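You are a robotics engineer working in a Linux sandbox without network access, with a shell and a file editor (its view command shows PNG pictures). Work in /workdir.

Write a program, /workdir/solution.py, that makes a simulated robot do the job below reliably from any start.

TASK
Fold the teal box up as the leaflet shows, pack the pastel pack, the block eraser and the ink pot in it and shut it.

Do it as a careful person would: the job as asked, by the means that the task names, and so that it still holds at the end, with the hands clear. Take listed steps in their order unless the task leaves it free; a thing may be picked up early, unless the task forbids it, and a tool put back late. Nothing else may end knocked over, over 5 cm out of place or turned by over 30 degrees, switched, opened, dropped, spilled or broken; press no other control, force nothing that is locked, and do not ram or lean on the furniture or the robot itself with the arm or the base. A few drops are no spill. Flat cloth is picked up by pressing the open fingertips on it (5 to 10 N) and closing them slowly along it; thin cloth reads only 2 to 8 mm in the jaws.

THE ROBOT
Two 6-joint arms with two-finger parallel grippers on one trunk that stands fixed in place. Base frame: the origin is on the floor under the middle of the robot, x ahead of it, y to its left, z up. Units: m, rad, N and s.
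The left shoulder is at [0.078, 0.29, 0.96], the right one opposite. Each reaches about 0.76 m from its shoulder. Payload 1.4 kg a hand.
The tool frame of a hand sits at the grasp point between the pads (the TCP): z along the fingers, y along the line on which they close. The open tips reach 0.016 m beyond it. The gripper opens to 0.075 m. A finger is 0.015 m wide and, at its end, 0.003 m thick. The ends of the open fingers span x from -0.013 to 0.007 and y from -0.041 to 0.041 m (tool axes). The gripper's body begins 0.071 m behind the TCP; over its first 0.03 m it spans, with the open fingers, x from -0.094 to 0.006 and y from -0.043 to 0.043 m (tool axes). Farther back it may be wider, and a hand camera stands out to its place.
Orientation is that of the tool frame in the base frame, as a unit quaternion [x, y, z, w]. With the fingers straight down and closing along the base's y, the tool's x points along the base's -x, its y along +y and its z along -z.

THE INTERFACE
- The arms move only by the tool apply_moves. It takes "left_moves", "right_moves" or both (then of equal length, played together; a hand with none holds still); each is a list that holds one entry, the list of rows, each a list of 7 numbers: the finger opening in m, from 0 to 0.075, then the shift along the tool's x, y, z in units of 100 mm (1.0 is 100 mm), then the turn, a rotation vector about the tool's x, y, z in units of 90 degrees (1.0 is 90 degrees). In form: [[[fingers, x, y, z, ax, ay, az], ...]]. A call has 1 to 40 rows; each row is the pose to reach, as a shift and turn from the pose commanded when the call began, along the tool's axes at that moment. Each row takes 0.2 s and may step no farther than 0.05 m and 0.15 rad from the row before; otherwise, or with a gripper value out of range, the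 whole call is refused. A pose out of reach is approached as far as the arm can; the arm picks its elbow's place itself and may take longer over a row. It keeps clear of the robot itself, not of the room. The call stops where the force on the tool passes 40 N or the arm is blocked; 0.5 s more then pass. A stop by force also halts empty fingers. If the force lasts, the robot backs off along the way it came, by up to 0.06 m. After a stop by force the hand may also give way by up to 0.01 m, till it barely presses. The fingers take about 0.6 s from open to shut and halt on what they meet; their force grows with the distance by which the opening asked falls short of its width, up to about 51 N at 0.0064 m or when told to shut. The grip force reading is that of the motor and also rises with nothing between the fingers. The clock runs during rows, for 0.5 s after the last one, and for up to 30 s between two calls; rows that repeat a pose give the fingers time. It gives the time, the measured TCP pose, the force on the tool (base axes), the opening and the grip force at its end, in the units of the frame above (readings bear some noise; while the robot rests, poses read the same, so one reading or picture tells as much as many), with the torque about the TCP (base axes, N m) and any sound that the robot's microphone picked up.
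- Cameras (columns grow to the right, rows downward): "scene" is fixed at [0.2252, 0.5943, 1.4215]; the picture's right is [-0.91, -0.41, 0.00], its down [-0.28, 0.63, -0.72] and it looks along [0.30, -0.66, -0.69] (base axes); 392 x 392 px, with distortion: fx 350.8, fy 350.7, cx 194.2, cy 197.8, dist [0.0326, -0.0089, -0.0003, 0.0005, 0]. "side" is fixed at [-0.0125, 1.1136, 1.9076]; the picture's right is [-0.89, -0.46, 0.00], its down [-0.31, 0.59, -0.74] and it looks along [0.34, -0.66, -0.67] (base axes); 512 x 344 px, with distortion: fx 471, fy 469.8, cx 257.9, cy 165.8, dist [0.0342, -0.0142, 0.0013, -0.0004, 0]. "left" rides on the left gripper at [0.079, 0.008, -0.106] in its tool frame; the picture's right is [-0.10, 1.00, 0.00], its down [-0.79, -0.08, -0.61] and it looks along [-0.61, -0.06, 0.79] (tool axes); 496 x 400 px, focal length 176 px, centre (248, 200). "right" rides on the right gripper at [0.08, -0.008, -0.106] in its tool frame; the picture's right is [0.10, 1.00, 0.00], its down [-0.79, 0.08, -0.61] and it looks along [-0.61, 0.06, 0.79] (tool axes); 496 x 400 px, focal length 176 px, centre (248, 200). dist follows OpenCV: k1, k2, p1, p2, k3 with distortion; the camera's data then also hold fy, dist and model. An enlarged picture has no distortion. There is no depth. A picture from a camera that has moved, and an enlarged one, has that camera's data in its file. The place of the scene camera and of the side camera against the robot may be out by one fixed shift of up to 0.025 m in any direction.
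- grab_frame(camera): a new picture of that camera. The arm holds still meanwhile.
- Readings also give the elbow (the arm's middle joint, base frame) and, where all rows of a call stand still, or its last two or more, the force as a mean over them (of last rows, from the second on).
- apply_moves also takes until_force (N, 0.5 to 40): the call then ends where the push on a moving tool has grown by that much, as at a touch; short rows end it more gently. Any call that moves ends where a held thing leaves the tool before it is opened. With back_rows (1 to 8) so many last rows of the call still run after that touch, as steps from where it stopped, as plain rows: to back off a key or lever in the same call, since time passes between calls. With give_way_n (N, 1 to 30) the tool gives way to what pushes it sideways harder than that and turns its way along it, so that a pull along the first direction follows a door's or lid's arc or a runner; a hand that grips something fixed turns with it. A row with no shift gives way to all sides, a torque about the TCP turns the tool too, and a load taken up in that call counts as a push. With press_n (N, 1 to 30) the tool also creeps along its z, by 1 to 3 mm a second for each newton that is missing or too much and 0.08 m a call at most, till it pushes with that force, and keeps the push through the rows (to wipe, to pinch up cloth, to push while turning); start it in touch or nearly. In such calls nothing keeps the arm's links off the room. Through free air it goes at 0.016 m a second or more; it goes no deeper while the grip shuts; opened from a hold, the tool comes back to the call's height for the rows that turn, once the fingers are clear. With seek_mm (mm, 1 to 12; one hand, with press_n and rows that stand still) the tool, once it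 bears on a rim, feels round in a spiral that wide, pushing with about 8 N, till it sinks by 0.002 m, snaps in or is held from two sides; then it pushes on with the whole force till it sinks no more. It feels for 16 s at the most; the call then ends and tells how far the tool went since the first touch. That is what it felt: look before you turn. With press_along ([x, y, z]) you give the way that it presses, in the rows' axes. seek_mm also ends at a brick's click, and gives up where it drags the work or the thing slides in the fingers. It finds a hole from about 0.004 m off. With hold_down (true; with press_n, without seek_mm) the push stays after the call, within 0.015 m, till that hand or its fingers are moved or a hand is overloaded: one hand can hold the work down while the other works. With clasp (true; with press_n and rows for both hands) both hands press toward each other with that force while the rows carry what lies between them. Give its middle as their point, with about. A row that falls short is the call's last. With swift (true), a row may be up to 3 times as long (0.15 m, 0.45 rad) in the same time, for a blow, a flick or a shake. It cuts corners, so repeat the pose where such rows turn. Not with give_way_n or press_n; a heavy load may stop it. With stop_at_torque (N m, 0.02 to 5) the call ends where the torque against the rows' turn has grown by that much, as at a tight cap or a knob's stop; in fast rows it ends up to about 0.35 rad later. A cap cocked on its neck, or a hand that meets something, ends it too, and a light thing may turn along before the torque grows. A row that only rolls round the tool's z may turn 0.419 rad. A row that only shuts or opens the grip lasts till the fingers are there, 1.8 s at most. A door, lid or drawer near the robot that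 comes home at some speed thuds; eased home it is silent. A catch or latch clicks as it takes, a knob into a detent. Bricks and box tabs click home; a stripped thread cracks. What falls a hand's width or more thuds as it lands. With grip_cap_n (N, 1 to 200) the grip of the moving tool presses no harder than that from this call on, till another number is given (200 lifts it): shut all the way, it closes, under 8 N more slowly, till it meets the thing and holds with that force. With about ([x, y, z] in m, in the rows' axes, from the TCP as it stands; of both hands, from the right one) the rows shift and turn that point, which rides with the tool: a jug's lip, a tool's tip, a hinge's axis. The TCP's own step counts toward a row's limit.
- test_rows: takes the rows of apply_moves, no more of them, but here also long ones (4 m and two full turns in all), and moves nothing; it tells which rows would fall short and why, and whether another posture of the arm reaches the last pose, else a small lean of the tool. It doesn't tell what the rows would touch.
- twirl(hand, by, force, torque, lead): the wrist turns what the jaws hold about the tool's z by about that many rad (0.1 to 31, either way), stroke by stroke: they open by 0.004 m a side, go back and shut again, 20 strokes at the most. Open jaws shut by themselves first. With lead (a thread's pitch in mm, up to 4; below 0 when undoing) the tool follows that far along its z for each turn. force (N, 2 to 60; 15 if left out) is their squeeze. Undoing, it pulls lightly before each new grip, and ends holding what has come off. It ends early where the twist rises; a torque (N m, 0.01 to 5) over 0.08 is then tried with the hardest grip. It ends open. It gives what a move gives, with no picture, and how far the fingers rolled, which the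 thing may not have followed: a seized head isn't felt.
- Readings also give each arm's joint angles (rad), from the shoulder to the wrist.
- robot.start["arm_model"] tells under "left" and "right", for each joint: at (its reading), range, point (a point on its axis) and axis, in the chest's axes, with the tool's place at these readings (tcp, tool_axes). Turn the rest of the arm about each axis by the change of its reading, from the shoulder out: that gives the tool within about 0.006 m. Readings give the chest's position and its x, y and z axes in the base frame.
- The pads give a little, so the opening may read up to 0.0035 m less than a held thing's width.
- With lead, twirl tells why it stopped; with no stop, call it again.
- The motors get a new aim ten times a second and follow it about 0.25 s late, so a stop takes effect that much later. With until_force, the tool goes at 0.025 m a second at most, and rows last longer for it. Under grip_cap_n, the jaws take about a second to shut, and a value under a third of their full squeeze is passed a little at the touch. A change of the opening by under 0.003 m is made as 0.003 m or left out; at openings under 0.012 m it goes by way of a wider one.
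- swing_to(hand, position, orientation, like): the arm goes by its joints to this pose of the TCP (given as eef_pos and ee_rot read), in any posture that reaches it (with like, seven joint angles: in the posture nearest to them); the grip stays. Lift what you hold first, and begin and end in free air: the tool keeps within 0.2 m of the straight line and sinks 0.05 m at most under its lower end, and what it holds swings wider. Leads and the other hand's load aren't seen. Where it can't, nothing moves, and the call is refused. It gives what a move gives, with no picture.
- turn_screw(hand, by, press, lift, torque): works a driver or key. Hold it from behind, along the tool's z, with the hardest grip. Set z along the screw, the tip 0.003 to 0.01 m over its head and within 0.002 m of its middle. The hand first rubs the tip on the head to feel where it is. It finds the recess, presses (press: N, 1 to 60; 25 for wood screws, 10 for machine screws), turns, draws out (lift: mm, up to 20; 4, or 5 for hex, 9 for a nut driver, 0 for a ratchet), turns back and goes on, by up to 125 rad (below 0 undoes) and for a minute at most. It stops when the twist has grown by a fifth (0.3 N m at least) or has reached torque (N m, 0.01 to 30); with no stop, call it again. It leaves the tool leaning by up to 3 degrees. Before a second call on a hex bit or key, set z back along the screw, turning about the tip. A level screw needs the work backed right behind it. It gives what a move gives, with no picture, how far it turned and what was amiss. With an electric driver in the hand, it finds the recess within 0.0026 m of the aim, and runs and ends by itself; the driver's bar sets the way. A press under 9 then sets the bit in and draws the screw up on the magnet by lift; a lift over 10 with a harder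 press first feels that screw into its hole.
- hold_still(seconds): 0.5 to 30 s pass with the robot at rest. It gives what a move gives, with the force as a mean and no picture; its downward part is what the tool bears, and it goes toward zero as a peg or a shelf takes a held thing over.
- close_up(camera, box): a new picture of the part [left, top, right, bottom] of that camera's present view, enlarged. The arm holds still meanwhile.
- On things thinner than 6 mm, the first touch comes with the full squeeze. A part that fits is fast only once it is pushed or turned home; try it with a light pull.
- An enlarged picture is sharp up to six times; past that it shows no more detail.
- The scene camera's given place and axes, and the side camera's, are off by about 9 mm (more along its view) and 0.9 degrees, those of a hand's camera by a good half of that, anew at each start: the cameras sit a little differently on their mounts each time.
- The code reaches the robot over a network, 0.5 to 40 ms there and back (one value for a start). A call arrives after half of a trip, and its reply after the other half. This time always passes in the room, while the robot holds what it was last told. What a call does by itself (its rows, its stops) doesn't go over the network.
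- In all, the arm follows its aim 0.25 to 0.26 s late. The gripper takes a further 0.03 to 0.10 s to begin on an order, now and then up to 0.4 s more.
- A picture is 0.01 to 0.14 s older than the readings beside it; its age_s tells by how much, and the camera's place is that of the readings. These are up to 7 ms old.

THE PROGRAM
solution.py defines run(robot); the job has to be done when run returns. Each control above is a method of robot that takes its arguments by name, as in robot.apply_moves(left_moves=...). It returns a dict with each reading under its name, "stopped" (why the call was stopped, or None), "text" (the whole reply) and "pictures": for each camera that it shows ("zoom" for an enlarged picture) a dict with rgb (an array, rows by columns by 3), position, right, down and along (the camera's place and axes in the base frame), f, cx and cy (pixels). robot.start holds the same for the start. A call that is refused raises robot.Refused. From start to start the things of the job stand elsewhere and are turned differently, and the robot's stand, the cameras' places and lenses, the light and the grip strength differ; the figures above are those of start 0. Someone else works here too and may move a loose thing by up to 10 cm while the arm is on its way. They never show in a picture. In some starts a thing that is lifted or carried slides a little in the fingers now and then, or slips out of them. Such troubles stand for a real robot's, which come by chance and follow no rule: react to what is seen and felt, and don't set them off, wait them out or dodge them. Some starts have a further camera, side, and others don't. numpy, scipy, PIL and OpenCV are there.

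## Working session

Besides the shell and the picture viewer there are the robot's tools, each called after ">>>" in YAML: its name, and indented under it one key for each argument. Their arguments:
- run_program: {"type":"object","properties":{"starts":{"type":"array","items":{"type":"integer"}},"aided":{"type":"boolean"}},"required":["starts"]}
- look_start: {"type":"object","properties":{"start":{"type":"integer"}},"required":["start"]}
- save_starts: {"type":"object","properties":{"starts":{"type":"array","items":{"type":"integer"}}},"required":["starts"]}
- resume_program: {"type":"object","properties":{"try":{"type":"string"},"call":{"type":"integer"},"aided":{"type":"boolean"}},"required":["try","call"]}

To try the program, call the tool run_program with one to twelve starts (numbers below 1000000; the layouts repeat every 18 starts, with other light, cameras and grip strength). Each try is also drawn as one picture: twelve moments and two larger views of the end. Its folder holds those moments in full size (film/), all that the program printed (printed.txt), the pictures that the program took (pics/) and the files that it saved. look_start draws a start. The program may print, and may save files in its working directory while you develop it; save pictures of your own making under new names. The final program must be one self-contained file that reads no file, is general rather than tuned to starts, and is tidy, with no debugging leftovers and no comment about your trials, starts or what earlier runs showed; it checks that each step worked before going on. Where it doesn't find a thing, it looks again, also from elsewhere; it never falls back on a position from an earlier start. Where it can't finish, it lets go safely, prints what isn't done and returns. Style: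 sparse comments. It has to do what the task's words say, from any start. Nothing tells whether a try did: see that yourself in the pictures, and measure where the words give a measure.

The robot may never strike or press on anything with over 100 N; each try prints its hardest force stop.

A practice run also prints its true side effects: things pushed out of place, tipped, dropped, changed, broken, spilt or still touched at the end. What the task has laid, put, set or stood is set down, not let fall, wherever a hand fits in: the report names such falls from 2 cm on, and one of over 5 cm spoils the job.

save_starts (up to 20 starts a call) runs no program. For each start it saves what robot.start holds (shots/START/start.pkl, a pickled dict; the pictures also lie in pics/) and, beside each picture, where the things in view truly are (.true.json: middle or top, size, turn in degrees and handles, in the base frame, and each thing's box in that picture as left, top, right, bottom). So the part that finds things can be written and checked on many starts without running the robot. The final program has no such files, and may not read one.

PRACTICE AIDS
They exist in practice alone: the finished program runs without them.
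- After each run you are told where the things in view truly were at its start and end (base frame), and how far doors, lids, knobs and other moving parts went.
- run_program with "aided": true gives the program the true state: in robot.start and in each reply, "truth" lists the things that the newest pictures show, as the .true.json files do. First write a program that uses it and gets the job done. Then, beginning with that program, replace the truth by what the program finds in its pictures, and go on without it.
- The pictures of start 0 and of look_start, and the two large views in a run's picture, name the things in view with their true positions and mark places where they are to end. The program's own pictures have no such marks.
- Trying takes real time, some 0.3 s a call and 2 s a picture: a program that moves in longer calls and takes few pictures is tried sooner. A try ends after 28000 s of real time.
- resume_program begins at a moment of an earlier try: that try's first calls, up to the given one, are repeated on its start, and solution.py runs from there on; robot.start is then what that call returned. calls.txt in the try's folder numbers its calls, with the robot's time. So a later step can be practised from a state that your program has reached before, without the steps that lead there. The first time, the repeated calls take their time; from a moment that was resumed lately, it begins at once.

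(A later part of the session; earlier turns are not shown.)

>>> run_program:
  starts: [132,133,134,135,136,137,138,139,140,141,142,143]
  aided: true

```text
start 132: the program ran to its end; ended at 1015 s after 483 calls; force stops 0; side effects: none; picture: runs/079_start132/film.png
truly, at the start (base frame, m): teal box middle [0.417, 0.035, 0.741], turned -59.0 degrees; pastel pack middle [0.273, -0.193, 0.748], turned 177.0 degrees; teal box inside top [0.419, 0.035, 0.743], turned -59.0 degrees; block eraser middle [0.384, -0.196, 0.748], turned 89.0 degrees; ink pot middle [0.57, -0.221, 0.755], turned 40.0 degrees; teal box left front ear middle [0.279, 0.095, 0.741], turned to -0.0 degrees (shut 90.0, open 0.0); teal box right front ear middle [0.405, -0.116, 0.741], turned to -0.0 degrees (shut 90.0, open 0.0); teal box wall top middle [0.322, -0.022, 0.741], turned to -0.0 degrees (shut 90.0, open 0.0); teal box left side middle [0.354, 0.14, 0.741], turned to 0.0 degrees (shut 90.0, open 0.0); teal box inner wall middle [0.301, -0.035, 0.741], turned to 0.0 degrees (shut 90.0, open 0.0); teal box front wall middle [0.343, -0.009, 0.741], turned to -0.0 degrees (shut 90.0, open 0.0); teal box right side middle [0.48, -0.071, 0.741], turned to 0.0 degrees (shut 90.0, open 0.0); teal box left back ear middle [0.427, 0.184, 0.741], turned to 0.0 degrees (shut 90.0, open 0.0); teal box back wall middle [0.491, 0.079, 0.741], turned to -0.0 degrees (shut 90.0, open 0.0); folded red t-shirt middle [0.395, 0.32, 0.771], turned -89.0 degrees; folded red t-shirt middle [0.405, 0.324, 0.75], turned -91.0 degrees
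truly, at the end (base frame, m): teal box middle [0.364, 0.096, 0.741], turned -90.0 degrees; pastel pack middle [0.363, 0.049, 0.751], turned 91.0 degrees; teal box inside top [0.365, 0.096, 0.743], turned -90.0 degrees; block eraser middle [0.367, 0.109, 0.751], turned 59.0 degrees; ink pot middle [0.36, 0.156, 0.758], turned 89.0 degrees; folded red t-shirt middle [0.395, 0.33, 0.771], turned -90.0 degrees; folded red t-shirt middle [0.405, 0.328, 0.75], turned -92.0 degrees; teal box left lid wing middle [0.368, 0.193, 0.771], turned to 89.8 degrees (shut 90.0, open 0.0); teal box left side middle [0.364, 0.198, 0.763], turned to 89.0 degrees (shut 90.0, open 0.0); teal box left front ear middle [0.303, 0.171, 0.763], turned to 89.5 degrees (shut 90.0, open 0.0); painting t-shirt middle [0.467, 0.574, 0.766], its own corners (two of the hem, then the upper outer ends) [[0.485, 0.566, 0.741], [0.451, 0.625, 0.741], [0.429, 0.661, 0.745], [0.533, 0.501, 0.741]], the middle of its top edge [0.467, 0.689, 0.741], 24% lying open; teal box left back ear middle [0.425, 0.174, 0.763], turned to 89.3 degrees (shut 90.0, open 0.0); teal box wall top middle [0.303, 0.096, 0.785], turned to 87.2 degrees (shut 90.0, open 0.0); teal box lid flap middle [0.311, 0.096, 0.771], turned to 87.9 degrees (shut 90.0, open 0.0); teal box lid middle [0.371, 0.096, 0.786], turned to 91.1 degrees (shut 90.0, open 0.0); teal box inner wall middle [0.306, 0.096, 0.764], turned to 91.8 degrees (shut 90.0, open 0.0)
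truly, parts that move: teal box left front ear turns from 90 (shut) to 0 (open) degrees: -0 at the start, -0.3 to 143.8 on the way, 89.5 at the end; teal box right front ear turns from 90 (shut) to 0 (open) degrees: -0 at the start, -2.6 to 147.5 on the way, 89.5 at the end; teal box wall top turns from 90 (shut) to 0 (open) degrees: -0 at the start, -0 to 95.5 on the way, 87.2 at the end; teal box left side turns from 90 (shut) to 0 (open) degrees: 0 at the start, 0 to 134.3 on the way, 89 at the end; teal box inner wall turns from 90 (shut) to 0 (open) degrees: 0 at the start, 0 to 110.9 on the way, 91.8 at the end; teal box front wall turns from 90 (shut) to 0 (open) degrees: -0 at the start, -0 to 91.5 on the way, 89.3 at the end; teal box right side turns from 90 (shut) to 0 (open) degrees: 0 at the start, 0 to 135.7 on the way, 89 at the end; teal box left back ear turns from 90 (shut) to 0 (open) degrees: 0 at the start, -0.3 to 147.1 on the way, 89.3 at the end
The box is folded, packed and shut.

start 133: the program ran to its end; ended at 985 s after 475 calls; force stops 0; side effects: none; picture: runs/079_start133/film.png
truly, at the start (base frame, m): teal box middle [0.362, 0.113, 0.741], turned -115.0 degrees; pastel pack middle [0.26, -0.142, 0.748], turned 105.0 degrees; teal box inside top [0.364, 0.112, 0.743], turned -115.0 degrees; block eraser middle [0.543, -0.132, 0.748], turned 146.0 degrees; ink pot middle [0.404, -0.105, 0.755], turned 149.0 degrees; teal box front wall middle [0.285, 0.149, 0.741], turned to -0.0 degrees (shut 90.0, open 0.0); teal box wall top middle [0.262, 0.159, 0.741], turned to -0.0 degrees (shut 90.0, open 0.0); teal box inner wall middle [0.24, 0.17, 0.741], turned to 0.0 degrees (shut 90.0, open 0.0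); teal box right side middle [0.31, 0.001, 0.741], turned to 0.0 degrees (shut 90.0, open 0.0); teal box right front ear middle [0.231, 0.038, 0.741], turned to -0.0 degrees (shut 90.0, open 0.0); teal box back wall middle [0.44, 0.077, 0.741], turned to -0.0 degrees (shut 90.0, open 0.0); teal box right back ear middle [0.388, -0.035, 0.741], turned to 0.0 degrees (shut 90.0, open 0.0); teal box right lid wing middle [0.468, -0.061, 0.741], turned to 0.0 degrees (shut 90.0, open 0.0); teal box left side middle [0.414, 0.224, 0.741], turned to 0.0 degrees (shut 90.0, open 0.0); teal box left front ear middle [0.334, 0.261, 0.741], turned to -0.0 degrees (shut 90.0, open 0.0); teal box left back ear middle [0.491, 0.188, 0.741], turned to 0.0 degrees (shut 90.0, open 0.0)
truly, at the end (base frame, m): teal box middle [0.362, 0.098, 0.741], turned -87.0 degrees; pastel pack middle [0.367, 0.054, 0.751], turned 92.0 degrees; teal box inside top [0.363, 0.098, 0.743], turned -87.0 degrees; block eraser middle [0.353, 0.114, 0.751], turned 92.0 degrees; ink pot middle [0.347, 0.157, 0.758], turned -178.0 degrees; folded red t-shirt middle [0.395, 0.42, 0.771], turned -89.0 degrees; folded red t-shirt middle [0.405, 0.424, 0.75], turned -91.0 degrees; teal box left side middle [0.357, 0.2, 0.763], turned to 89.5 degrees (shut 90.0, open 0.0); teal box left lid wing middle [0.361, 0.195, 0.769], turned to 90.0 degrees (shut 90.0, open 0.0); teal box left front ear middle [0.297, 0.17, 0.763], turned to 89.5 degrees (shut 90.0, open 0.0); teal box left back ear middle [0.419, 0.178, 0.763], turned to 89.3 degrees (shut 90.0, open 0.0); teal box wall top middle [0.301, 0.095, 0.785], turned to 88.2 degrees (shut 90.0, open 0.0); teal box lid middle [0.369, 0.099, 0.785], turned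 to 92.7 degrees (shut 90.0, open 0.0); teal box lid flap middle [0.309, 0.096, 0.768], turned to 86.6 degrees (shut 90.0, open 0.0); teal box front wall middle [0.297, 0.095, 0.763], turned to 89.3 degrees (shut 90.0, open 0.0); teal box inner wall middle [0.304, 0.096, 0.764], turned to 90.9 degrees (shut 90.0, open 0.0)
truly, parts that move: teal box front wall turns from 90 (shut) to 0 (open) degrees: -0 at the start, -0 to 91.5 on the way, 89.3 at the end; teal box wall top turns from 90 (shut) to 0 (open) degrees: -0 at the start, -0 to 97.6 on the way, 88.2 at the end; teal box inner wall turns from 90 (shut) to 0 (open) degrees: 0 at the start, 0 to 110.4 on the way, 90.9 at the end; teal box right side turns from 90 (shut) to 0 (open) degrees: 0 at the start, 0 to 136 on the way, 89.5 at the end; teal box right front ear turns from 90 (shut) to 0 (open) degrees: -0 at the start, -3.4 to 145.2 on the way, 89.5 at the end; teal box back wall turns from 90 (shut) to 0 (open) degrees: -0 at the start, -0.5 to 90.6 on the way, 87 at the end; teal box right back ear turns from 90 (shut) to 0 (open) degrees: 0 at the start, -3.4 to 145.5 on the way, 89.3 at the end; teal box right lid wing turns from 90 (shut) to 0 (open) degrees: 0 at the start, 0 to 154.6 on the way, 92.6 at the end
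The box is folded, packed and shut.

start 134: the program ran to its end; ended at 1016 s after 490 calls; force stops 0; side effects: none; picture: runs/079_start134/film.png
truly, at the start (base frame, m): teal box middle [0.493, 0.111, 0.742], turned 109.0 degrees; pastel pack middle [0.267, -0.105, 0.748], turned -75.0 degrees; teal box inside top [0.491, 0.11, 0.743], turned 109.0 degrees; block eraser middle [0.416, -0.108, 0.748], turned -75.0 degrees; ink pot middle [0.491, -0.092, 0.755], turned -27.0 degrees; teal box right lid wing middle [0.296, 0.161, 0.742], turned to 0.0 degrees (shut 90.0, open 0.0); teal box lid middle [0.336, 0.056, 0.742], turned to 0.1 degrees (shut 90.0, open 0.0); teal box right back ear middle [0.372, 0.199, 0.742], turned to 0.0 degrees (shut 90.0, open 0.0); teal box lid flap middle [0.264, 0.031, 0.742], turned to -0.0 degrees (shut 90.0, open 0.0); teal box back wall middle [0.412, 0.082, 0.742], turned to -0.0 degrees (shut 90.0, open 0.0); teal box right side middle [0.452, 0.227, 0.742], turned to -0.0 degrees (shut 90.0, open 0.0); teal box left lid wing middle [0.37, -0.052, 0.742], turned to 0.0 degrees (shut 90.0, open 0.0); teal box left back ear middle [0.453, -0.033, 0.742], turned to 0.0 degrees (shut 90.0, open 0.0); teal box right front ear middle [0.535, 0.256, 0.742], turned to -0.0 degrees (shut 90.0, open 0.0); teal box left side middle [0.533, -0.006, 0.742], turned to -0.0 degrees (shut 90.0, open 0.0); teal box front wall middle [0.574, 0.139, 0.742], turned to -0.1 degrees (shut 90.0, open 0.0)
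truly, at the end (base frame, m): teal box middle [0.355, 0.105, 0.741], turned -90.0 degrees; pastel pack middle [0.352, 0.055, 0.751], turned -90.0 degrees; teal box inside top [0.357, 0.105, 0.743], turned -90.0 degrees; block eraser middle [0.351, 0.111, 0.751], turned -105.0 degrees; ink pot middle [0.358, 0.151, 0.758], turned -15.0 degrees; folded red t-shirt middle [0.395, 0.42, 0.771], turned -89.0 degrees; folded red t-shirt middle [0.405, 0.425, 0.75], turned -91.0 degrees; teal box left lid wing middle [0.36, 0.202, 0.769], turned to 90.4 degrees (shut 90.0, open 0.0); teal box left side middle [0.356, 0.207, 0.763], turned to 89.7 degrees (shut 90.0, open 0.0); teal box left front ear middle [0.295, 0.18, 0.763], turned to 89.5 degrees (shut 90.0, open 0.0); teal box left back ear middle [0.417, 0.182, 0.763], turned to 89.3 degrees (shut 90.0, open 0.0); teal box wall top middle [0.294, 0.106, 0.785], turned to 87.1 degrees (shut 90.0, open 0.0); teal box lid flap middle [0.303, 0.106, 0.768], turned to 86.9 degrees (shut 90.0, open 0.0); teal box lid middle [0.363, 0.105, 0.785], turned to 92.5 degrees (shut 90.0, open 0.0); teal box front wall middle [0.291, 0.106, 0.763], turned to 89.3 degrees (shut 90.0, open 0.0); teal box inner wall middle [0.298, 0.106, 0.764], turned to 91.9 degrees (shut 90.0, open 0.0)
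truly, parts that move: teal box right lid wing turns from 90 (shut) to 0 (open) degrees: 0 at the start, 0 to 154.2 on the way, 91.3 at the end; teal box lid turns from 90 (shut) to 0 (open) degrees: 0.1 at the start, -3.7 to 92.5 on the way, 92.5 at the end; teal box right back ear turns from 90 (shut) to 0 (open) degrees: 0 at the start, -1.4 to 148.7 on the way, 89.3 at the end; teal box lid flap turns from 90 (shut) to 0 (open) degrees: -0 at the start, -0 to 130.7 on the way, 86.9 at the end; teal box back wall turns from 90 (shut) to 0 (open) degrees: -0 at the start, -0.7 to 90.6 on the way, 87 at the end; teal box right side turns from 90 (shut) to 0 (open) degrees: -0 at the start, -0 to 135 on the way, 89.4 at the end; teal box left lid wing turns from 90 (shut) to 0 (open) degrees: 0 at the start, 0 to 153.7 on the way, 90.4 at the end; teal box left back ear turns from 90 (shut) to 0 (open) degrees: 0 at the start, -1.7 to 147.3 on the way, 89.3 at the end
The box is folded, packed and shut.

start 135: the program ran to its end; ended at 1000 s after 479 calls; force stops 0; side effects: none; picture: runs/079_start135/film.png
truly, at the start (base frame, m): teal box middle [0.346, -0.006, 0.741], turned -104.0 degrees; pastel pack middle [0.305, -0.228, 0.748], turned -155.0 degrees; teal box inside top [0.348, -0.006, 0.743], turned -104.0 degrees; block eraser middle [0.383, -0.197, 0.748], turned -40.0 degrees; ink pot middle [0.463, -0.231, 0.755], turned -175.0 degrees; teal box front wall middle [0.263, 0.015, 0.741], turned to -0.0 degrees (shut 90.0, open 0.0); teal box wall top middle [0.239, 0.02, 0.741], turned to -0.0 degrees (shut 90.0, open 0.0); teal box inner wall middle [0.215, 0.026, 0.741], turned to -0.0 degrees (shut 90.0, open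 0.0); teal box left front ear middle [0.29, 0.134, 0.741], turned to -0.0 degrees (shut 90.0, open 0.0); teal box left side middle [0.376, 0.114, 0.741], turned to 0.0 degrees (shut 90.0, open 0.0); teal box right front ear middle [0.231, -0.104, 0.741], turned to -0.0 degrees (shut 90.0, open 0.0); teal box back wall middle [0.429, -0.026, 0.741], turned to -0.0 degrees (shut 90.0, open 0.0); teal box left back ear middle [0.458, 0.093, 0.741], turned to 0.0 degrees (shut 90.0, open 0.0); teal box right side middle [0.317, -0.126, 0.741], turned to 0.0 degrees (shut 90.0, open 0.0); teal box right back ear middle [0.399, -0.146, 0.741], turned to 0.0 degrees (shut 90.0, open 0.0); teal box lid middle [0.508, -0.046, 0.741], turned to -0.0 degrees (shut 90.0, open 0.0)
truly, at the end (base frame, m): teal box middle [0.379, 0.096, 0.741], turned -89.0 degrees; pastel pack middle [0.376, 0.048, 0.751], turned 90.0 degrees; teal box inside top [0.381, 0.096, 0.743], turned -89.0 degrees; block eraser middle [0.364, 0.113, 0.751], turned -104.0 degrees; ink pot middle [0.366, 0.152, 0.758], turned -89.0 degrees; folded red t-shirt middle [0.445, 0.32, 0.771], turned -89.0 degrees; folded red t-shirt middle [0.455, 0.325, 0.75], turned -91.0 degrees; teal box left lid wing middle [0.381, 0.193, 0.771], turned to 90.2 degrees (shut 90.0, open 0.0); teal box left side middle [0.377, 0.197, 0.763], turned to 88.9 degrees (shut 90.0, open 0.0); teal box left front ear middle [0.317, 0.169, 0.763], turned to 89.5 degrees (shut 90.0, open 0.0); teal box left back ear middle [0.439, 0.174, 0.763], turned to 89.3 degrees (shut 90.0, open 0.0); painting t-shirt middle [0.517, 0.574, 0.766], its own corners (two of the hem, then the upper outer ends) [[0.535, 0.566, 0.741], [0.501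, 0.625, 0.741], [0.479, 0.661, 0.745], [0.583, 0.501, 0.741]], the middle of its top edge [0.516, 0.689, 0.741], 24% lying open; teal box wall top middle [0.318, 0.094, 0.785], turned to 85.8 degrees (shut 90.0, open 0.0); teal box lid flap middle [0.326, 0.095, 0.771], turned to 87.9 degrees (shut 90.0, open 0.0); teal box lid middle [0.386, 0.096, 0.786], turned to 91.2 degrees (shut 90.0, open 0.0); teal box inner wall middle [0.322, 0.095, 0.764], turned to 93.2 degrees (shut 90.0, open 0.0)
truly, parts that move: teal box front wall turns from 90 (shut) to 0 (open) degrees: -0 at the start, -0 to 91.5 on the way, 89.3 at the end; teal box wall top turns from 90 (shut) to 0 (open) degrees: -0 at the start, -0 to 87.4 on the way, 85.8 at the end; teal box inner wall turns from 90 (shut) to 0 (open) degrees: -0 at the start, -0 to 110.5 on the way, 93.2 at the end; teal box left front ear turns from 90 (shut) to 0 (open) degrees: -0 at the start, -0 to 147.2 on the way, 89.5 at the end; teal box left side turns from 90 (shut) to 0 (open) degrees: 0 at the start, 0 to 129.7 on the way, 88.9 at the end; teal box right front ear turns from 90 (shut) to 0 (open) degrees: -0 at the start, -1.4 to 144.2 on the way, 89.5 at the end; teal box back wall turns from 90 (shut) to 0 (open) degrees: -0 at the start, -0.5 to 90.6 on the way, 86.9 at the end; teal box left back ear turns from 90 (shut) to 0 (open) degrees: 0 at the start, 0 to 147 on the way, 89.3 at the end
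Setback while trying to fold up the right side: a move was cut short.
The box is folded, packed and shut.

start 136: the program ran to its end; ended at 1036 s after 489 calls; force stops 0; side effects: none; picture: runs/079_start136/film.png
truly, at the start (base frame, m): teal box middle [0.465, 0.128, 0.741], turned -80.0 degrees; pastel pack middle [0.355, -0.076, 0.748], turned 88.0 degrees; teal box inside top [0.467, 0.128, 0.743], turned -80.0 degrees; block eraser middle [0.487, -0.122, 0.748], turned 38.0 degrees; ink pot middle [0.608, -0.138, 0.755], turned -144.0 degrees; teal box inner wall middle [0.332, 0.105, 0.741], turned to 0.0 degrees (shut 90.0, open 0.0); teal box wall top middle [0.356, 0.109, 0.741], turned to -0.0 degrees (shut 90.0, open 0.0); teal box front wall middle [0.381, 0.113, 0.741], turned to -0.0 degrees (shut 90.0, open 0.0); teal box left front ear middle [0.358, 0.234, 0.741], turned to -0.0 degrees (shut 90.0, open 0.0); teal box right front ear middle [0.4, -0.008, 0.741], turned to -0.0 degrees (shut 90.0, open 0.0); teal box left side middle [0.444, 0.249, 0.741], turned to 0.0 degrees (shut 90.0, open 0.0); teal box right side middle [0.487, 0.007, 0.741], turned to 0.0 degrees (shut 90.0, open 0.0); teal box back wall middle [0.55, 0.143, 0.741], turned to -0.0 degrees (shut 90.0, open 0.0); teal box left back ear middle [0.528, 0.264, 0.741], turned to 0.0 degrees (shut 90.0, open 0.0); teal box right back ear middle [0.57, 0.022, 0.741], turned to 0.0 degrees (shut 90.0, open 0.0); teal box lid middle [0.629, 0.157, 0.741], turned to -0.0 degrees (shut 90.0, open 0.0)
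truly, at the end (base frame, m): teal box middle [0.35, 0.111, 0.741], turned -87.0 degrees; pastel pack middle [0.35, 0.061, 0.751], turned 92.0 degrees; teal box inside top [0.352, 0.111, 0.743], turned -87.0 degrees; block eraser middle [0.344, 0.119, 0.751], turned -103.0 degrees; ink pot middle [0.346, 0.166, 0.758], turned -102.0 degrees; teal box left lid wing middle [0.349, 0.208, 0.77], turned to 90.3 degrees (shut 90.0, open 0.0); teal box left side middle [0.345, 0.212, 0.763], turned to 89.3 degrees (shut 90.0, open 0.0); folded red t-shirt middle [0.495, 0.421, 0.771], turned -89.0 degrees; teal box left front ear middle [0.285, 0.182, 0.763], turned to 89.5 degrees (shut 90.0, open 0.0); folded red t-shirt middle [0.505, 0.425, 0.75], turned -91.0 degrees; teal box left back ear middle [0.407, 0.191, 0.763], turned to 89.3 degrees (shut 90.0, open 0.0); teal box wall top middle [0.289, 0.108, 0.785], turned to 88.5 degrees (shut 90.0, open 0.0); teal box lid middle [0.357, 0.111, 0.786], turned to 91.9 degrees (shut 90.0, open 0.0); teal box lid flap middle [0.297, 0.108, 0.769], turned to 87.3 degrees (shut 90.0, open 0.0); teal box front wall middle [0.286, 0.108, 0.763], turned to 89.3 degrees (shut 90.0, open 0.0); teal box inner wall middle [0.293, 0.108, 0.764], turned to 90.5 degrees (shut 90.0, open 0.0)
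truly, parts that move: teal box inner wall turns from 90 (shut) to 0 (open) degrees: 0 at the start, 0 to 109.9 on the way, 90.5 at the end; teal box wall top turns from 90 (shut) to 0 (open) degrees: -0 at the start, -0 to 97.6 on the way, 88.5 at the end; teal box front wall turns from 90 (shut) to 0 (open) degrees: -0 at the start, -0 to 91.4 on the way, 89.3 at the end; teal box left front ear turns from 90 (shut) to 0 (open) degrees: -0 at the start, -3.4 to 144.7 on the way, 89.5 at the end; teal box right front ear turns from 90 (shut) to 0 (open) degrees: -0 at the start, -3.1 to 143.8 on the way, 89.5 at the end; teal box left side turns from 90 (shut) to 0 (open) degrees: 0 at the start, 0 to 136 on the way, 89.3 at the end; teal box right side turns from 90 (shut) to 0 (open) degrees: 0 at the start, 0 to 135.9 on the way, 89.3 at the end; teal box back wall turns from 90 (shut) to 0 (open) degrees: -0 at the start, -0.7 to 90.6 on the way, 87 at the end
The box is folded, packed and shut.

start 137: the program ran to its end; ended at 1255 s after 600 calls; force stops 0; side effects: none; picture: runs/079_start137/film.png
truly, at the start (base frame, m): teal box middle [0.314, 0.078, 0.741], turned -88.0 degrees; pastel pack middle [0.311, -0.136, 0.748], turned -70.0 degrees; teal box inside top [0.316, 0.078, 0.743], turned -88.0 degrees; block eraser middle [0.223, -0.132, 0.748], turned -16.0 degrees; ink pot middle [0.503, -0.103, 0.755], turned -67.0 degrees; teal box back wall middle [0.4, 0.081, 0.741], turned to -0.0 degrees (shut 90.0, open 0.0); teal box front wall middle [0.228, 0.075, 0.741], turned to -0.0 degrees (shut 90.0, open 0.0); teal box left side middle [0.31, 0.201, 0.741], turned to 0.0 degrees (shut 90.0, open 0.0); teal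 box wall top middle [0.204, 0.075, 0.741], turned to -0.0 degrees (shut 90.0, open 0.0); teal box right side middle [0.318, -0.045, 0.741], turned to 0.0 degrees (shut 90.0, open 0.0); teal box right back ear middle [0.403, -0.042, 0.741], turned to 0.0 degrees (shut 90.0, open 0.0); teal box left back ear middle [0.395, 0.204, 0.741], turned to 0.0 degrees (shut 90.0, open 0.0); teal box left front ear middle [0.222, 0.198, 0.741], turned to -0.0 degrees (shut 90.0, open 0.0); teal box inner wall middle [0.179, 0.074, 0.741], turned to -0.0 degrees (shut 90.0, open 0.0); teal box lid middle [0.48, 0.083, 0.741], turned to -0.0 degrees (shut 90.0, open 0.0); teal box right front ear middle [0.23, -0.048, 0.741], turned to -0.0 degrees (shut 90.0, open 0.0)
truly, at the end (base frame, m): teal box middle [0.375, 0.106, 0.741], turned -89.0 degrees; pastel pack middle [0.368, 0.053, 0.751], turned -89.0 degrees; teal box inside top [0.376, 0.106, 0.743], turned -89.0 degrees; block eraser middle [0.355, 0.11, 0.751], turned -73.0 degrees; ink pot middle [0.364, 0.162, 0.758], turned 2.0 degrees; folded red t-shirt middle [0.395, 0.42, 0.771], turned -89.0 degrees; folded red t-shirt middle [0.405, 0.424, 0.75], turned -91.0 degrees; teal box left lid wing middle [0.377, 0.203, 0.769], turned to 90.7 degrees (shut 90.0, open 0.0); teal box left side middle [0.373, 0.208, 0.763], turned to 90.3 degrees (shut 90.0, open 0.0); teal box left front ear middle [0.313, 0.18, 0.763], turned to 89.6 degrees (shut 90.0, open 0.0); teal box left back ear middle [0.434, 0.184, 0.763], turned to 89.4 degrees (shut 90.0, open 0.0); teal box wall top middle [0.314, 0.105, 0.785], turned to 85.0 degrees (shut 90.0, open 0.0); teal box lid flap middle [0.322, 0.105, 0.769], turned to 87.1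 degrees (shut 90.0, open 0.0); teal box lid middle [0.382, 0.106, 0.785], turned to 92.2 degrees (shut 90.0, open 0.0); teal box inner wall middle [0.317, 0.105, 0.764], turned to 94.0 degrees (shut 90.0, open 0.0); teal box front wall middle [0.31, 0.105, 0.763], turned to 89.3 degrees (shut 90.0, open 0.0)
truly, parts that move: teal box back wall turns from 90 (shut) to 0 (open) degrees: -0 at the start, -0.8 to 90.6 on the way, 87 at the end; teal box front wall turns from 90 (shut) to 0 (open) degrees: -0 at the start, -0 to 91.5 on the way, 89.3 at the end; teal box left side turns from 90 (shut) to 0 (open) degrees: 0 at the start, 0 to 132.8 on the way, 90.3 at the end; teal box wall top turns from 90 (shut) to 0 (open) degrees: -0 at the start, -0 to 95.7 on the way, 85 at the end; teal box right side turns from 90 (shut) to 0 (open) degrees: 0 at the start, 0 to 135.7 on the way, 89.1 at the end; teal box right back ear turns from 90 (shut) to 0 (open) degrees: 0 at the start, -2.6 to 148.7 on the way, 89.3 at the end; teal box left back ear turns from 90 (shut) to 0 (open) degrees: 0 at the start, 0 to 147.7 on the way, 89.4 at the end; teal box left front ear turns from 90 (shut) to 0 (open) degrees: -0 at the start, -0 to 146.2 on the way, 89.6 at the end
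Setback while trying to fold in the left wing: the right hand does not reach.
Setback while trying to fold in the left wing: a move was cut short.
Setback while trying to pack the things: a move was cut short.
The box is folded, packed and shut.

start 138: the program ran to its end; ended at 1203 s after 588 calls; force stops 0; side effects: none; picture: runs/079_start138/film.png
truly, at the start (base frame, m): teal box middle [0.433, 0.058, 0.742], turned 87.0 degrees; pastel pack middle [0.268, -0.112, 0.748], turned 77.0 degrees; teal box inside top [0.432, 0.058, 0.743], turned 87.0 degrees; block eraser middle [0.353, -0.169, 0.748], turned 7.0 degrees; ink pot middle [0.378, -0.236, 0.755], turned 95.0 degrees; teal box lid middle [0.267, 0.068, 0.742], turned to 0.1 degrees (shut 90.0, open 0.0); teal box lid flap middle [0.191, 0.073, 0.742], turned to -0.0 degrees (shut 90.0, open 0.0); teal box back wall middle [0.348, 0.063, 0.742], turned to -0.0 degrees (shut 90.0, open 0.0); teal box left lid wing middle [0.258, -0.045, 0.742], turned to 0.0 degrees (shut 90.0, open 0.0); teal box left back ear middle [0.341, -0.06, 0.742], turned to 0.0 degrees (shut 90.0, open 0.0); teal box right lid wing middle [0.272, 0.181, 0.742], turned to 0.0 degrees (shut 90.0, open 0.0); teal box right back ear middle [0.356, 0.186, 0.742], turned to 0.0 degrees (shut 90.0, open 0.0); teal box left side middle [0.426, -0.065, 0.742], turned to -0.0 degrees (shut 90.0, open 0.0); teal box right side middle [0.441, 0.181, 0.742], turned to -0.0 degrees (shut 90.0, open 0.0); teal box front wall middle [0.519, 0.053, 0.742], turned to -0.1 degrees (shut 90.0, open 0.0); folded red t-shirt middle [0.345, 0.32, 0.771], turned -89.0 degrees
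truly, at the end (base frame, m): teal box middle [0.365, 0.094, 0.741], turned -89.0 degrees; pastel pack middle [0.352, 0.051, 0.751], turned -179.0 degrees; teal box inside top [0.366, 0.094, 0.743], turned -89.0 degrees; block eraser middle [0.358, 0.119, 0.751], turned -89.0 degrees; ink pot middle [0.401, 0.078, 0.758], turned 91.0 degrees; folded red t-shirt middle [0.313, 0.349, 0.771], turned -69.0 degrees; folded red t-shirt middle [0.352, 0.362, 0.75], turned -81.0 degrees; painting t-shirt middle [0.417, 0.574, 0.766], its own corners (two of the hem, then the upper outer ends) [[0.435, 0.566, 0.741], [0.401, 0.625, 0.741], [0.379, 0.661, 0.745], [0.483, 0.501, 0.741]], the middle of its top edge [0.417, 0.689, 0.741], 24% lying open; teal box left lid wing middle [0.367, 0.191, 0.771], turned to 89.7 degrees (shut 90.0, open 0.0); teal box left side middle [0.363, 0.196, 0.763], turned to 89.5 degrees (shut 90.0, open 0.0); teal box left front ear middle [0.303, 0.168, 0.763], turned to 89.5 degrees (shut 90.0, open 0.0); teal box left back ear middle [0.424, 0.172, 0.763], turned to 89.3 degrees (shut 90.0, open 0.0); teal box wall top middle [0.304, 0.093, 0.785], turned to 79.8 degrees (shut 90.0, open 0.0); teal box lid middle [0.372, 0.094, 0.786], turned to 91.3 degrees (shut 90.0, open 0.0); teal box lid flap middle [0.312, 0.093, 0.771], turned to 87.9 degrees (shut 90.0, open 0.0); teal box inner wall middle [0.307, 0.093, 0.765], turned to 99.1 degrees (shut 90.0, open 0.0)
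truly, parts that move: teal box lid turns from 90 (shut) to 0 (open) degrees: 0.1 at the start, -0.6 to 91.3 on the way, 91.3 at the end; teal box lid flap turns from 90 (shut) to 0 (open) degrees: -0 at the start, -0 to 120 on the way, 87.9 at the end; teal box back wall turns from 90 (shut) to 0 (open) degrees: -0 at the start, -0.8 to 90.6 on the way, 86.9 at the end; teal box left lid wing turns from 90 (shut) to 0 (open) degrees: 0 at the start, 0 to 158.2 on the way, 89.7 at the end; teal box left back ear turns from 90 (shut) to 0 (open) degrees: 0 at the start, -1.2 to 146 on the way, 89.3 at the end; teal box right lid wing turns from 90 (shut) to 0 (open) degrees: 0 at the start, 0 to 159.4 on the way, 95 at the end; teal box right back ear turns from 90 (shut) to 0 (open) degrees: 0 at the start, -2 to 146.1 on the way, 89.3 at the end; teal box left side turns from 90 (shut) to 0 (open) degrees: -0 at the start, -0 to 134.8 on the way, 89.5 at the end
Setback while trying to fold in the right front ear: a move was cut short.
Setback while trying to fold in the left front ear: a move was cut short.
Setback while trying to roll in the front wall: a move was cut short.
Setback while trying to fold in the right wing: a move was cut short.
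The box is folded, packed and shut.

start 139: the program ran to its end; ended at 1014 s after 500 calls; force stops 0; side effects: none; picture: runs/079_start139/film.png
truly, at the start (base frame, m): teal box middle [0.392, 0.167, 0.742], turned -108.0 degrees; pastel pack middle [0.302, -0.051, 0.748], turned 155.0 degrees; teal box inside top [0.394, 0.166, 0.743], turned -108.0 degrees; block eraser middle [0.578, -0.058, 0.748], turned -28.0 degrees; ink pot middle [0.397, -0.092, 0.755], turned 95.0 degrees; teal box front wall middle [0.311, 0.193, 0.742], turned to -0.1 degrees (shut 90.0, open 0.0); teal box wall top middle [0.287, 0.201, 0.742], turned to 0.0 degrees (shut 90.0, open 0.0); teal box inner wall middle [0.264, 0.209, 0.742], turned to 0.0 degrees (shut 90.0, open 0.0); teal box left front ear middle [0.347, 0.311, 0.742], turned to -0.0 degrees (shut 90.0, open 0.0); teal box left side middle [0.431, 0.284, 0.742], turned to -0.0 degrees (shut 90.0, open 0.0); teal box right front ear middle [0.27, 0.077, 0.742], turned to -0.0 degrees (shut 90.0, open 0.0); teal box back wall middle [0.474, 0.14, 0.742], turned to -0.0 degrees (shut 90.0, open 0.0); teal box right side middle [0.354, 0.05, 0.742], turned to -0.0 degrees (shut 90.0, open 0.0); folded red t-shirt middle [0.395, 0.42, 0.771], turned -89.0 degrees; teal box left back ear middle [0.511, 0.257, 0.742], turned to 0.0 degrees (shut 90.0, open 0.0); teal box right back ear middle [0.435, 0.023, 0.742], turned to 0.0 degrees (shut 90.0, open 0.0)
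truly, at the end (base frame, m): teal box middle [0.354, 0.113, 0.741], turned -92.0 degrees; pastel pack middle [0.352, 0.064, 0.751], turned 87.0 degrees; teal box inside top [0.356, 0.113, 0.743], turned -92.0 degrees; block eraser middle [0.35, 0.12, 0.751], turned -91.0 degrees; ink pot middle [0.349, 0.162, 0.758], turned 163.0 degrees; folded red t-shirt middle [0.395, 0.42, 0.771], turned -89.0 degrees; folded red t-shirt middle [0.405, 0.424, 0.75], turned -91.0 degrees; teal box left side middle [0.358, 0.215, 0.763], turned to 89.1 degrees (shut 90.0, open 0.0); teal box left lid wing middle [0.362, 0.21, 0.769], turned to 90.4 degrees (shut 90.0, open 0.0); teal box left front ear middle [0.296, 0.19, 0.763], turned to 89.5 degrees (shut 90.0, open 0.0); teal box left back ear middle [0.418, 0.188, 0.763], turned to 89.3 degrees (shut 90.0, open 0.0); teal box wall top middle [0.293, 0.115, 0.785], turned to 88.6 degrees (shut 90.0, open 0.0); teal box lid middle [0.361, 0.113, 0.785], turned to 92.8 degrees (shut 90.0, open 0.0); teal box lid flap middle [0.301, 0.115, 0.767], turned to 86.6 degrees (shut 90.0, open 0.0); teal box front wall middle [0.29, 0.116, 0.763], turned to 89.3 degrees (shut 90.0, open 0.0); teal box inner wall middle [0.297, 0.115, 0.764], turned to 90.5 degrees (shut 90.0, open 0.0)
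truly, parts that move: teal box front wall turns from 90 (shut) to 0 (open) degrees: -0.1 at the start, -0.1 to 91.5 on the way, 89.3 at the end; teal box wall top turns from 90 (shut) to 0 (open) degrees: 0 at the start, 0 to 95.5 on the way, 88.6 at the end; teal box inner wall turns from 90 (shut) to 0 (open) degrees: 0 at the start, 0 to 110.7 on the way, 90.5 at the end; teal box left front ear turns from 90 (shut) to 0 (open) degrees: -0 at the start, -1.1 to 148.5 on the way, 89.5 at the end; teal box left side turns from 90 (shut) to 0 (open) degrees: -0 at the start, -0 to 134.8 on the way, 89.1 at the end; teal box right front ear turns from 90 (shut) to 0 (open) degrees: -0 at the start, -1 to 146.1 on the way, 89.5 at the end; teal box back wall turns from 90 (shut) to 0 (open) degrees: -0 at the start, -0.7 to 90.6 on the way, 87.1 at the end; teal box right side turns from 90 (shut) to 0 (open) degrees: -0 at the start, -0 to 134.7 on the way, 89.1 at the end
Setback while trying to fold up the right side: a move was cut short.
The box is folded, packed and shut.

start 140: the program ran to its end; ended at 1209 s after 559 calls; force stops 0; side effects: none; picture: runs/079_start140/film.png
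truly, at the start (base frame, m): teal box middle [0.446, 0.194, 0.741], turned -60.0 degrees; pastel pack middle [0.291, 0.002, 0.748], turned 13.0 degrees; teal box inside top [0.447, 0.195, 0.743], turned -60.0 degrees; block eraser middle [0.358, -0.025, 0.748], turned 165.0 degrees; ink pot middle [0.472, -0.02, 0.755], turned 28.0 degrees; teal box left front ear middle [0.309, 0.258, 0.741], turned to -0.0 degrees (shut 90.0, open 0.0); teal box left side middle [0.385, 0.301, 0.741], turned to 0.0 degrees (shut 90.0, open 0.0); teal box front wall middle [0.372, 0.152, 0.741], turned to -0.0 degrees (shut 90.0, open 0.0); teal box wall top middle [0.35, 0.139, 0.741], turned to -0.0 degrees (shut 90.0, open 0.0); teal box left back ear middle [0.459, 0.343, 0.741], turned to 0.0 degrees (shut 90.0, open 0.0); teal box inner wall middle [0.329, 0.127, 0.741], turned to 0.0 degrees (shut 90.0, open 0.0); teal box right front ear middle [0.431, 0.044, 0.741], turned to -0.0 degrees (shut 90.0, open 0.0); teal box back wall middle [0.52, 0.237, 0.741], turned to -0.0 degrees (shut 90.0, open 0.0); teal box left lid wing middle [0.537, 0.376, 0.741], turned to 0.0 degrees (shut 90.0, open 0.0); folded red t-shirt middle [0.445, 0.52, 0.771], turned -89.0 degrees; teal box lid middle [0.59, 0.277, 0.741], turned to -0.0 degrees (shut 90.0, open 0.0)
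truly, at the end (base frame, m): teal box middle [0.366, 0.098, 0.741], turned -90.0 degrees; pastel pack middle [0.374, 0.044, 0.751], turned -89.0 degrees; teal box inside top [0.367, 0.098, 0.743], turned -90.0 degrees; block eraser middle [0.358, 0.093, 0.751], turned 120.0 degrees; ink pot middle [0.361, 0.148, 0.758], turned 90.0 degrees; folded red t-shirt middle [0.445, 0.52, 0.771], turned -89.0 degrees; teal box left lid wing middle [0.369, 0.195, 0.77], turned to 90.3 degrees (shut 90.0, open 0.0); teal box left side middle [0.365, 0.199, 0.763], turned to 89.9 degrees (shut 90.0, open 0.0); folded red t-shirt middle [0.455, 0.525, 0.75], turned -91.0 degrees; teal box left front ear middle [0.304, 0.172, 0.763], turned to 89.5 degrees (shut 90.0, open 0.0); teal box left back ear middle [0.426, 0.176, 0.763], turned to 89.3 degrees (shut 90.0, open 0.0); teal box wall top middle [0.305, 0.097, 0.785], turned to 87.4 degrees (shut 90.0, open 0.0); teal box lid middle [0.373, 0.098, 0.786], turned to 91.9 degrees (shut 90.0, open 0.0); teal box lid flap middle [0.313, 0.098, 0.77], turned to 87.4 degrees (shut 90.0, open 0.0); teal box inner wall middle [0.309, 0.098, 0.764], turned to 91.6 degrees (shut 90.0, open 0.0); teal box front wall middle [0.301, 0.097, 0.763], turned to 89.3 degrees (shut 90.0, open 0.0)
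truly, parts that move: teal box left front ear turns from 90 (shut) to 0 (open) degrees: -0 at the start, -1.3 to 143.8 on the way, 89.5 at the end; teal box left side turns from 90 (shut) to 0 (open) degrees: 0 at the start, 0 to 134.9 on the way, 89.9 at the end; teal box front wall turns from 90 (shut) to 0 (open) degrees: -0 at the start, -0 to 91.6 on the way, 89.3 at the end; teal box wall top turns from 90 (shut) to 0 (open) degrees: -0 at the start, -0 to 97.2 on the way, 87.4 at the end; teal box left back ear turns from 90 (shut) to 0 (open) degrees: 0 at the start, -1.3 to 143 on the way, 89.3 at the end; teal box inner wall turns from 90 (shut) to 0 (open) degrees: 0 at the start, 0 to 110.9 on the way, 91.6 at the end; teal box right front ear turns from 90 (shut) to 0 (open) degrees: -0 at the start, -2.4 to 144.2 on the way, 89.5 at the end; teal box back wall turns from 90 (shut) to 0 (open) degrees: -0 at the start, -0.5 to 90.6 on the way, 87 at the end
Setback while trying to pack the things: a move was cut short.
The box is folded, packed and shut.

start 141: the program ran to its end; ended at 1000 s after 487 calls; force stops 0; side effects: none; picture: runs/079_start141/film.png
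truly, at the start (base frame, m): teal box middle [0.399, 0.13, 0.741], turned -80.0 degrees; pastel pack middle [0.305, -0.082, 0.748], turned -77.0 degrees; teal box inside top [0.401, 0.13, 0.743], turned -80.0 degrees; block eraser middle [0.453, -0.114, 0.748], turned 121.0 degrees; ink pot middle [0.527, -0.081, 0.755], turned 158.0 degrees; teal box front wall middle [0.315, 0.114, 0.741], turned to -0.0 degrees (shut 90.0, open 0.0); teal box wall top middle [0.29, 0.11, 0.741], turned to -0.0 degrees (shut 90.0, open 0.0); teal box inner wall middle [0.266, 0.105, 0.741], turned to 0.0 degrees (shut 90.0, open 0.0); teal box left front ear middle [0.29, 0.235, 0.741], turned to -0.0 degrees (shut 90.0, open 0.0); teal box left side middle [0.377, 0.251, 0.741], turned to 0.0 degrees (shut 90.0, open 0.0); teal box right front ear middle [0.335, -0.007, 0.741], turned to -0.0 degrees (shut 90.0, open 0.0); teal box right side middle [0.421, 0.009, 0.741], turned to 0.0 degrees (shut 90.0, open 0.0); teal box back wall middle [0.483, 0.145, 0.741], turned to -0.0 degrees (shut 90.0, open 0.0); teal box left back ear middle [0.461, 0.266, 0.741], turned to 0.0 degrees (shut 90.0, open 0.0); teal box right back ear middle [0.505, 0.024, 0.741], turned to 0.0 degrees (shut 90.0, open 0.0); folded red t-shirt middle [0.395, 0.42, 0.771], turned -89.0 degrees
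truly, at the end (base frame, m): teal box middle [0.356, 0.096, 0.741], turned -92.0 degrees; pastel pack middle [0.351, 0.045, 0.751], turned -91.0 degrees; teal box inside top [0.357, 0.096, 0.743], turned -92.0 degrees; block eraser middle [0.36, 0.101, 0.751], turned 104.0 degrees; ink pot middle [0.355, 0.147, 0.758], turned 148.0 degrees; folded red t-shirt middle [0.395, 0.42, 0.771], turned -89.0 degrees; folded red t-shirt middle [0.405, 0.424, 0.75], turned -91.0 degrees; teal box left lid wing middle [0.362, 0.193, 0.769], turned to 90.8 degrees (shut 90.0, open 0.0); teal box left side middle [0.358, 0.198, 0.763], turned to 89.2 degrees (shut 90.0, open 0.0); teal box left front ear middle [0.297, 0.172, 0.763], turned to 89.5 degrees (shut 90.0, open 0.0); teal box left back ear middle [0.419, 0.172, 0.763], turned to 89.3 degrees (shut 90.0, open 0.0); teal box wall top middle [0.295, 0.098, 0.785], turned to 87.3 degrees (shut 90.0, open 0.0); teal box lid middle [0.363, 0.096, 0.785], turned to 92.6 degrees (shut 90.0, open 0.0); teal box lid flap middle [0.303, 0.097, 0.768], turned to 86.8 degrees (shut 90.0, open 0.0); teal box inner wall middle [0.298, 0.097, 0.764], turned to 91.8 degrees (shut 90.0, open 0.0); teal box front wall middle [0.291, 0.098, 0.763], turned to 89.3 degrees (shut 90.0, open 0.0)
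truly, parts that move: teal box front wall turns from 90 (shut) to 0 (open) degrees: -0 at the start, -0 to 91.5 on the way, 89.3 at the end; teal box wall top turns from 90 (shut) to 0 (open) degrees: -0 at the start, -0 to 95.3 on the way, 87.3 at the end; teal box inner wall turns from 90 (shut) to 0 (open) degrees: 0 at the start, 0 to 110.3 on the way, 91.8 at the end; teal box left front ear turns from 90 (shut) to 0 (open) degrees: -0 at the start, -1.2 to 145.4 on the way, 89.5 at the end; teal box left side turns from 90 (shut) to 0 (open) degrees: 0 at the start, 0 to 134.8 on the way, 89.2 at the end; teal box right front ear turns from 90 (shut) to 0 (open) degrees: -0 at the start, -1.9 to 147 on the way, 89.5 at the end; teal box right side turns from 90 (shut) to 0 (open) degrees: 0 at the start, 0 to 135.2 on the way, 89 at the end; teal box back wall turns from 90 (shut) to 0 (open) degrees: -0 at the start, -0.7 to 90.6 on the way, 87 at the end
Setback while trying to fold in the right wing: a move was cut short.
The box is folded, packed and shut.

start 142: the program ran to its end; ended at 1063 s after 511 calls; force stops 0; side effects: none; picture: runs/079_start142/film.png
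truly, at the start (base frame, m): teal box middle [0.284, 0.128, 0.741], turned -83.0 degrees; pastel pack middle [0.255, -0.095, 0.748], turned -92.0 degrees; teal box inside top [0.285, 0.128, 0.743], turned -83.0 degrees; block eraser middle [0.361, -0.113, 0.748], turned 58.0 degrees; ink pot middle [0.473, -0.073, 0.755], turned -172.0 degrees; teal box left back ear middle [0.354, 0.26, 0.741], turned to 0.0 degrees (shut 90.0, open 0.0); teal box back wall middle [0.369, 0.138, 0.741], turned to -0.0 degrees (shut 90.0, open 0.0); teal box left side middle [0.27, 0.25, 0.741], turned to 0.0 degrees (shut 90.0, open 0.0); teal box left lid wing middle [0.439, 0.259, 0.741], turned to 0.0 degrees (shut 90.0, open 0.0); teal box lid middle [0.449, 0.147, 0.741], turned to -0.0 degrees (shut 90.0, open 0.0); teal box left front ear middle [0.182, 0.24, 0.741], turned to -0.0 degrees (shut 90.0, open 0.0); teal box front wall middle [0.198, 0.118, 0.741], turned to -0.0 degrees (shut 90.0, open 0.0); teal box right side middle [0.298, 0.005, 0.741], turned to 0.0 degrees (shut 90.0, open 0.0); teal box right back ear middle [0.382, 0.015, 0.741], turned to 0.0 degrees (shut 90.0, open 0.0); teal box lid flap middle [0.524, 0.155, 0.741], turned to 0.0 degrees (shut 90.0, open 0.0); teal box wall top middle [0.174, 0.115, 0.741], turned to -0.0 degrees (shut 90.0, open 0.0)
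truly, at the end (base frame, m): teal box middle [0.36, 0.098, 0.741], turned -92.0 degrees; pastel pack middle [0.353, 0.05, 0.751], turned -91.0 degrees; teal box inside top [0.362, 0.098, 0.743], turned -92.0 degrees; block eraser middle [0.357, 0.106, 0.751], turned 89.0 degrees; ink pot middle [0.362, 0.163, 0.758], turned 163.0 degrees; folded red t-shirt middle [0.395, 0.42, 0.771], turned -89.0 degrees; folded red t-shirt middle [0.405, 0.424, 0.75], turned -91.0 degrees; teal box left lid wing middle [0.367, 0.195, 0.769], turned to 90.6 degrees (shut 90.0, open 0.0); teal box left side middle [0.363, 0.2, 0.763], turned to 89.5 degrees (shut 90.0, open 0.0); teal box left front ear middle [0.301, 0.175, 0.763], turned to 89.5 degrees (shut 90.0, open 0.0); teal box left back ear middle [0.423, 0.174, 0.763], turned to 89.3 degrees (shut 90.0, open 0.0); teal box wall top middle [0.299, 0.1, 0.785], turned to 89.6 degrees (shut 90.0, open 0.0); teal box lid flap middle [0.307, 0.1, 0.769], turned to 87.0 degrees (shut 90.0, open 0.0); teal box lid middle [0.367, 0.098, 0.785], turned to 92.3 degrees (shut 90.0, open 0.0); teal box front wall middle [0.296, 0.1, 0.763], turned to 89.3 degrees (shut 90.0, open 0.0); teal box inner wall middle [0.303, 0.1, 0.763], turned to 89.4 degrees (shut 90.0, open 0.0)
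truly, parts that move: teal box left back ear turns from 90 (shut) to 0 (open) degrees: 0 at the start, -0.5 to 148.6 on the way, 89.3 at the end; teal box back wall turns from 90 (shut) to 0 (open) degrees: -0 at the start, -0.8 to 90.6 on the way, 87 at the end; teal box left side turns from 90 (shut) to 0 (open) degrees: 0 at the start, 0 to 134.4 on the way, 89.5 at the end; teal box left lid wing turns from 90 (shut) to 0 (open) degrees: 0 at the start, 0 to 156.3 on the way, 90.6 at the end; teal box lid turns from 90 (shut) to 0 (open) degrees: -0 at the start, -0.5 to 92.3 on the way, 92.3 at the end; teal box left front ear turns from 90 (shut) to 0 (open) degrees: -0 at the start, -0.5 to 143.7 on the way, 89.5 at the end; teal box front wall turns from 90 (shut) to 0 (open) degrees: -0 at the start, -0 to 91.5 on the way, 89.3 at the end; teal box right side turns from 90 (shut) to 0 (open) degrees: 0 at the start, 0 to 135.4 on the way, 90 at the end
Setback while trying to pack the things: no hand reaches.
The box is folded, packed and shut.

start 143: the program ran to its end; ended at 964 s after 447 calls; force stops 0; side effects: none; picture: runs/079_start143/film.png
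truly, at the start (base frame, m): teal box middle [0.391, 0.117, 0.741], turned -77.0 degrees; pastel pack middle [0.288, -0.115, 0.748], turned 97.0 degrees; teal box inside top [0.393, 0.117, 0.743], turned -77.0 degrees; block eraser middle [0.521, -0.116, 0.748], turned -92.0 degrees; ink pot middle [0.432, -0.088, 0.755], turned -40.0 degrees; teal box left side middle [0.362, 0.237, 0.741], turned to 0.0 degrees (shut 90.0, open 0.0); teal box left front ear middle [0.277, 0.216, 0.741], turned to -0.0 degrees (shut 90.0, open 0.0); teal box front wall middle [0.308, 0.097, 0.741], turned to -0.0 degrees (shut 90.0, open 0.0); teal box left back ear middle [0.445, 0.256, 0.741], turned to 0.0 degrees (shut 90.0, open 0.0); teal box wall top middle [0.283, 0.091, 0.741], turned to -0.0 degrees (shut 90.0, open 0.0); teal box inner wall middle [0.26, 0.086, 0.741], turned to 0.0 degrees (shut 90.0, open 0.0); teal box back wall middle [0.474, 0.137, 0.741], turned to -0.0 degrees (shut 90.0, open 0.0); teal box right front ear middle [0.334, -0.023, 0.741], turned to -0.0 degrees (shut 90.0, open 0.0); teal box left lid wing middle [0.529, 0.266, 0.741], turned to 0.0 degrees (shut 90.0, open 0.0); folded red t-shirt middle [0.395, 0.42, 0.771], turned -89.0 degrees; teal box right side middle [0.419, -0.003, 0.741], turned to 0.0 degrees (shut 90.0, open 0.0)
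truly, at the end (base frame, m): teal box middle [0.36, 0.094, 0.741], turned -93.0 degrees; pastel pack middle [0.354, 0.044, 0.751], turned 89.0 degrees; teal box inside top [0.361, 0.094, 0.743], turned -93.0 degrees; block eraser middle [0.357, 0.096, 0.751], turned -93.0 degrees; ink pot middle [0.363, 0.138, 0.758], turned -3.0 degrees; folded red t-shirt middle [0.395, 0.42, 0.771], turned -89.0 degrees; folded red t-shirt middle [0.405, 0.424, 0.75], turned -91.0 degrees; teal box left lid wing middle [0.369, 0.191, 0.771], turned to 89.5 degrees (shut 90.0, open 0.0); teal box left side middle [0.365, 0.196, 0.763], turned to 89.2 degrees (shut 90.0, open 0.0); teal box left front ear middle [0.303, 0.172, 0.763], turned to 89.5 degrees (shut 90.0, open 0.0); teal box left back ear middle [0.425, 0.168, 0.763], turned to 89.3 degrees (shut 90.0, open 0.0); teal box wall top middle [0.299, 0.097, 0.785], turned to 87.8 degrees (shut 90.0, open 0.0); teal box lid flap middle [0.307, 0.097, 0.772], turned to 88.0 degrees (shut 90.0, open 0.0); teal box lid middle [0.367, 0.094, 0.787], turned to 91.0 degrees (shut 90.0, open 0.0); teal box front wall middle [0.295, 0.097, 0.763], turned to 89.3 degrees (shut 90.0, open 0.0); teal box inner wall middle [0.303, 0.097, 0.764], turned to 91.3 degrees (shut 90.0, open 0.0)
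truly, parts that move: teal box left side turns from 90 (shut) to 0 (open) degrees: 0 at the start, 0 to 132.5 on the way, 89.2 at the end; teal box left front ear turns from 90 (shut) to 0 (open) degrees: -0 at the start, -0 to 144.9 on the way, 89.5 at the end; teal box front wall turns from 90 (shut) to 0 (open) degrees: -0 at the start, -0 to 91.5 on the way, 89.3 at the end; teal box left back ear turns from 90 (shut) to 0 (open) degrees: 0 at the start, 0 to 148.1 on the way, 89.3 at the end; teal box wall top turns from 90 (shut) to 0 (open) degrees: -0 at the start, -0 to 98.4 on the way, 87.8 at the end; teal box inner wall turns from 90 (shut) to 0 (open) degrees: 0 at the start, 0 to 110.1 on the way, 91.3 at the end; teal box back wall turns from 90 (shut) to 0 (open) degrees: -0 at the start, -0.7 to 90.6 on the way, 86.9 at the end; teal box right front ear turns from 90 (shut) to 0 (open) degrees: -0 at the start, -2.7 to 144.5 on the way, 89.5 at the end
The box is folded, packed and shut.
```

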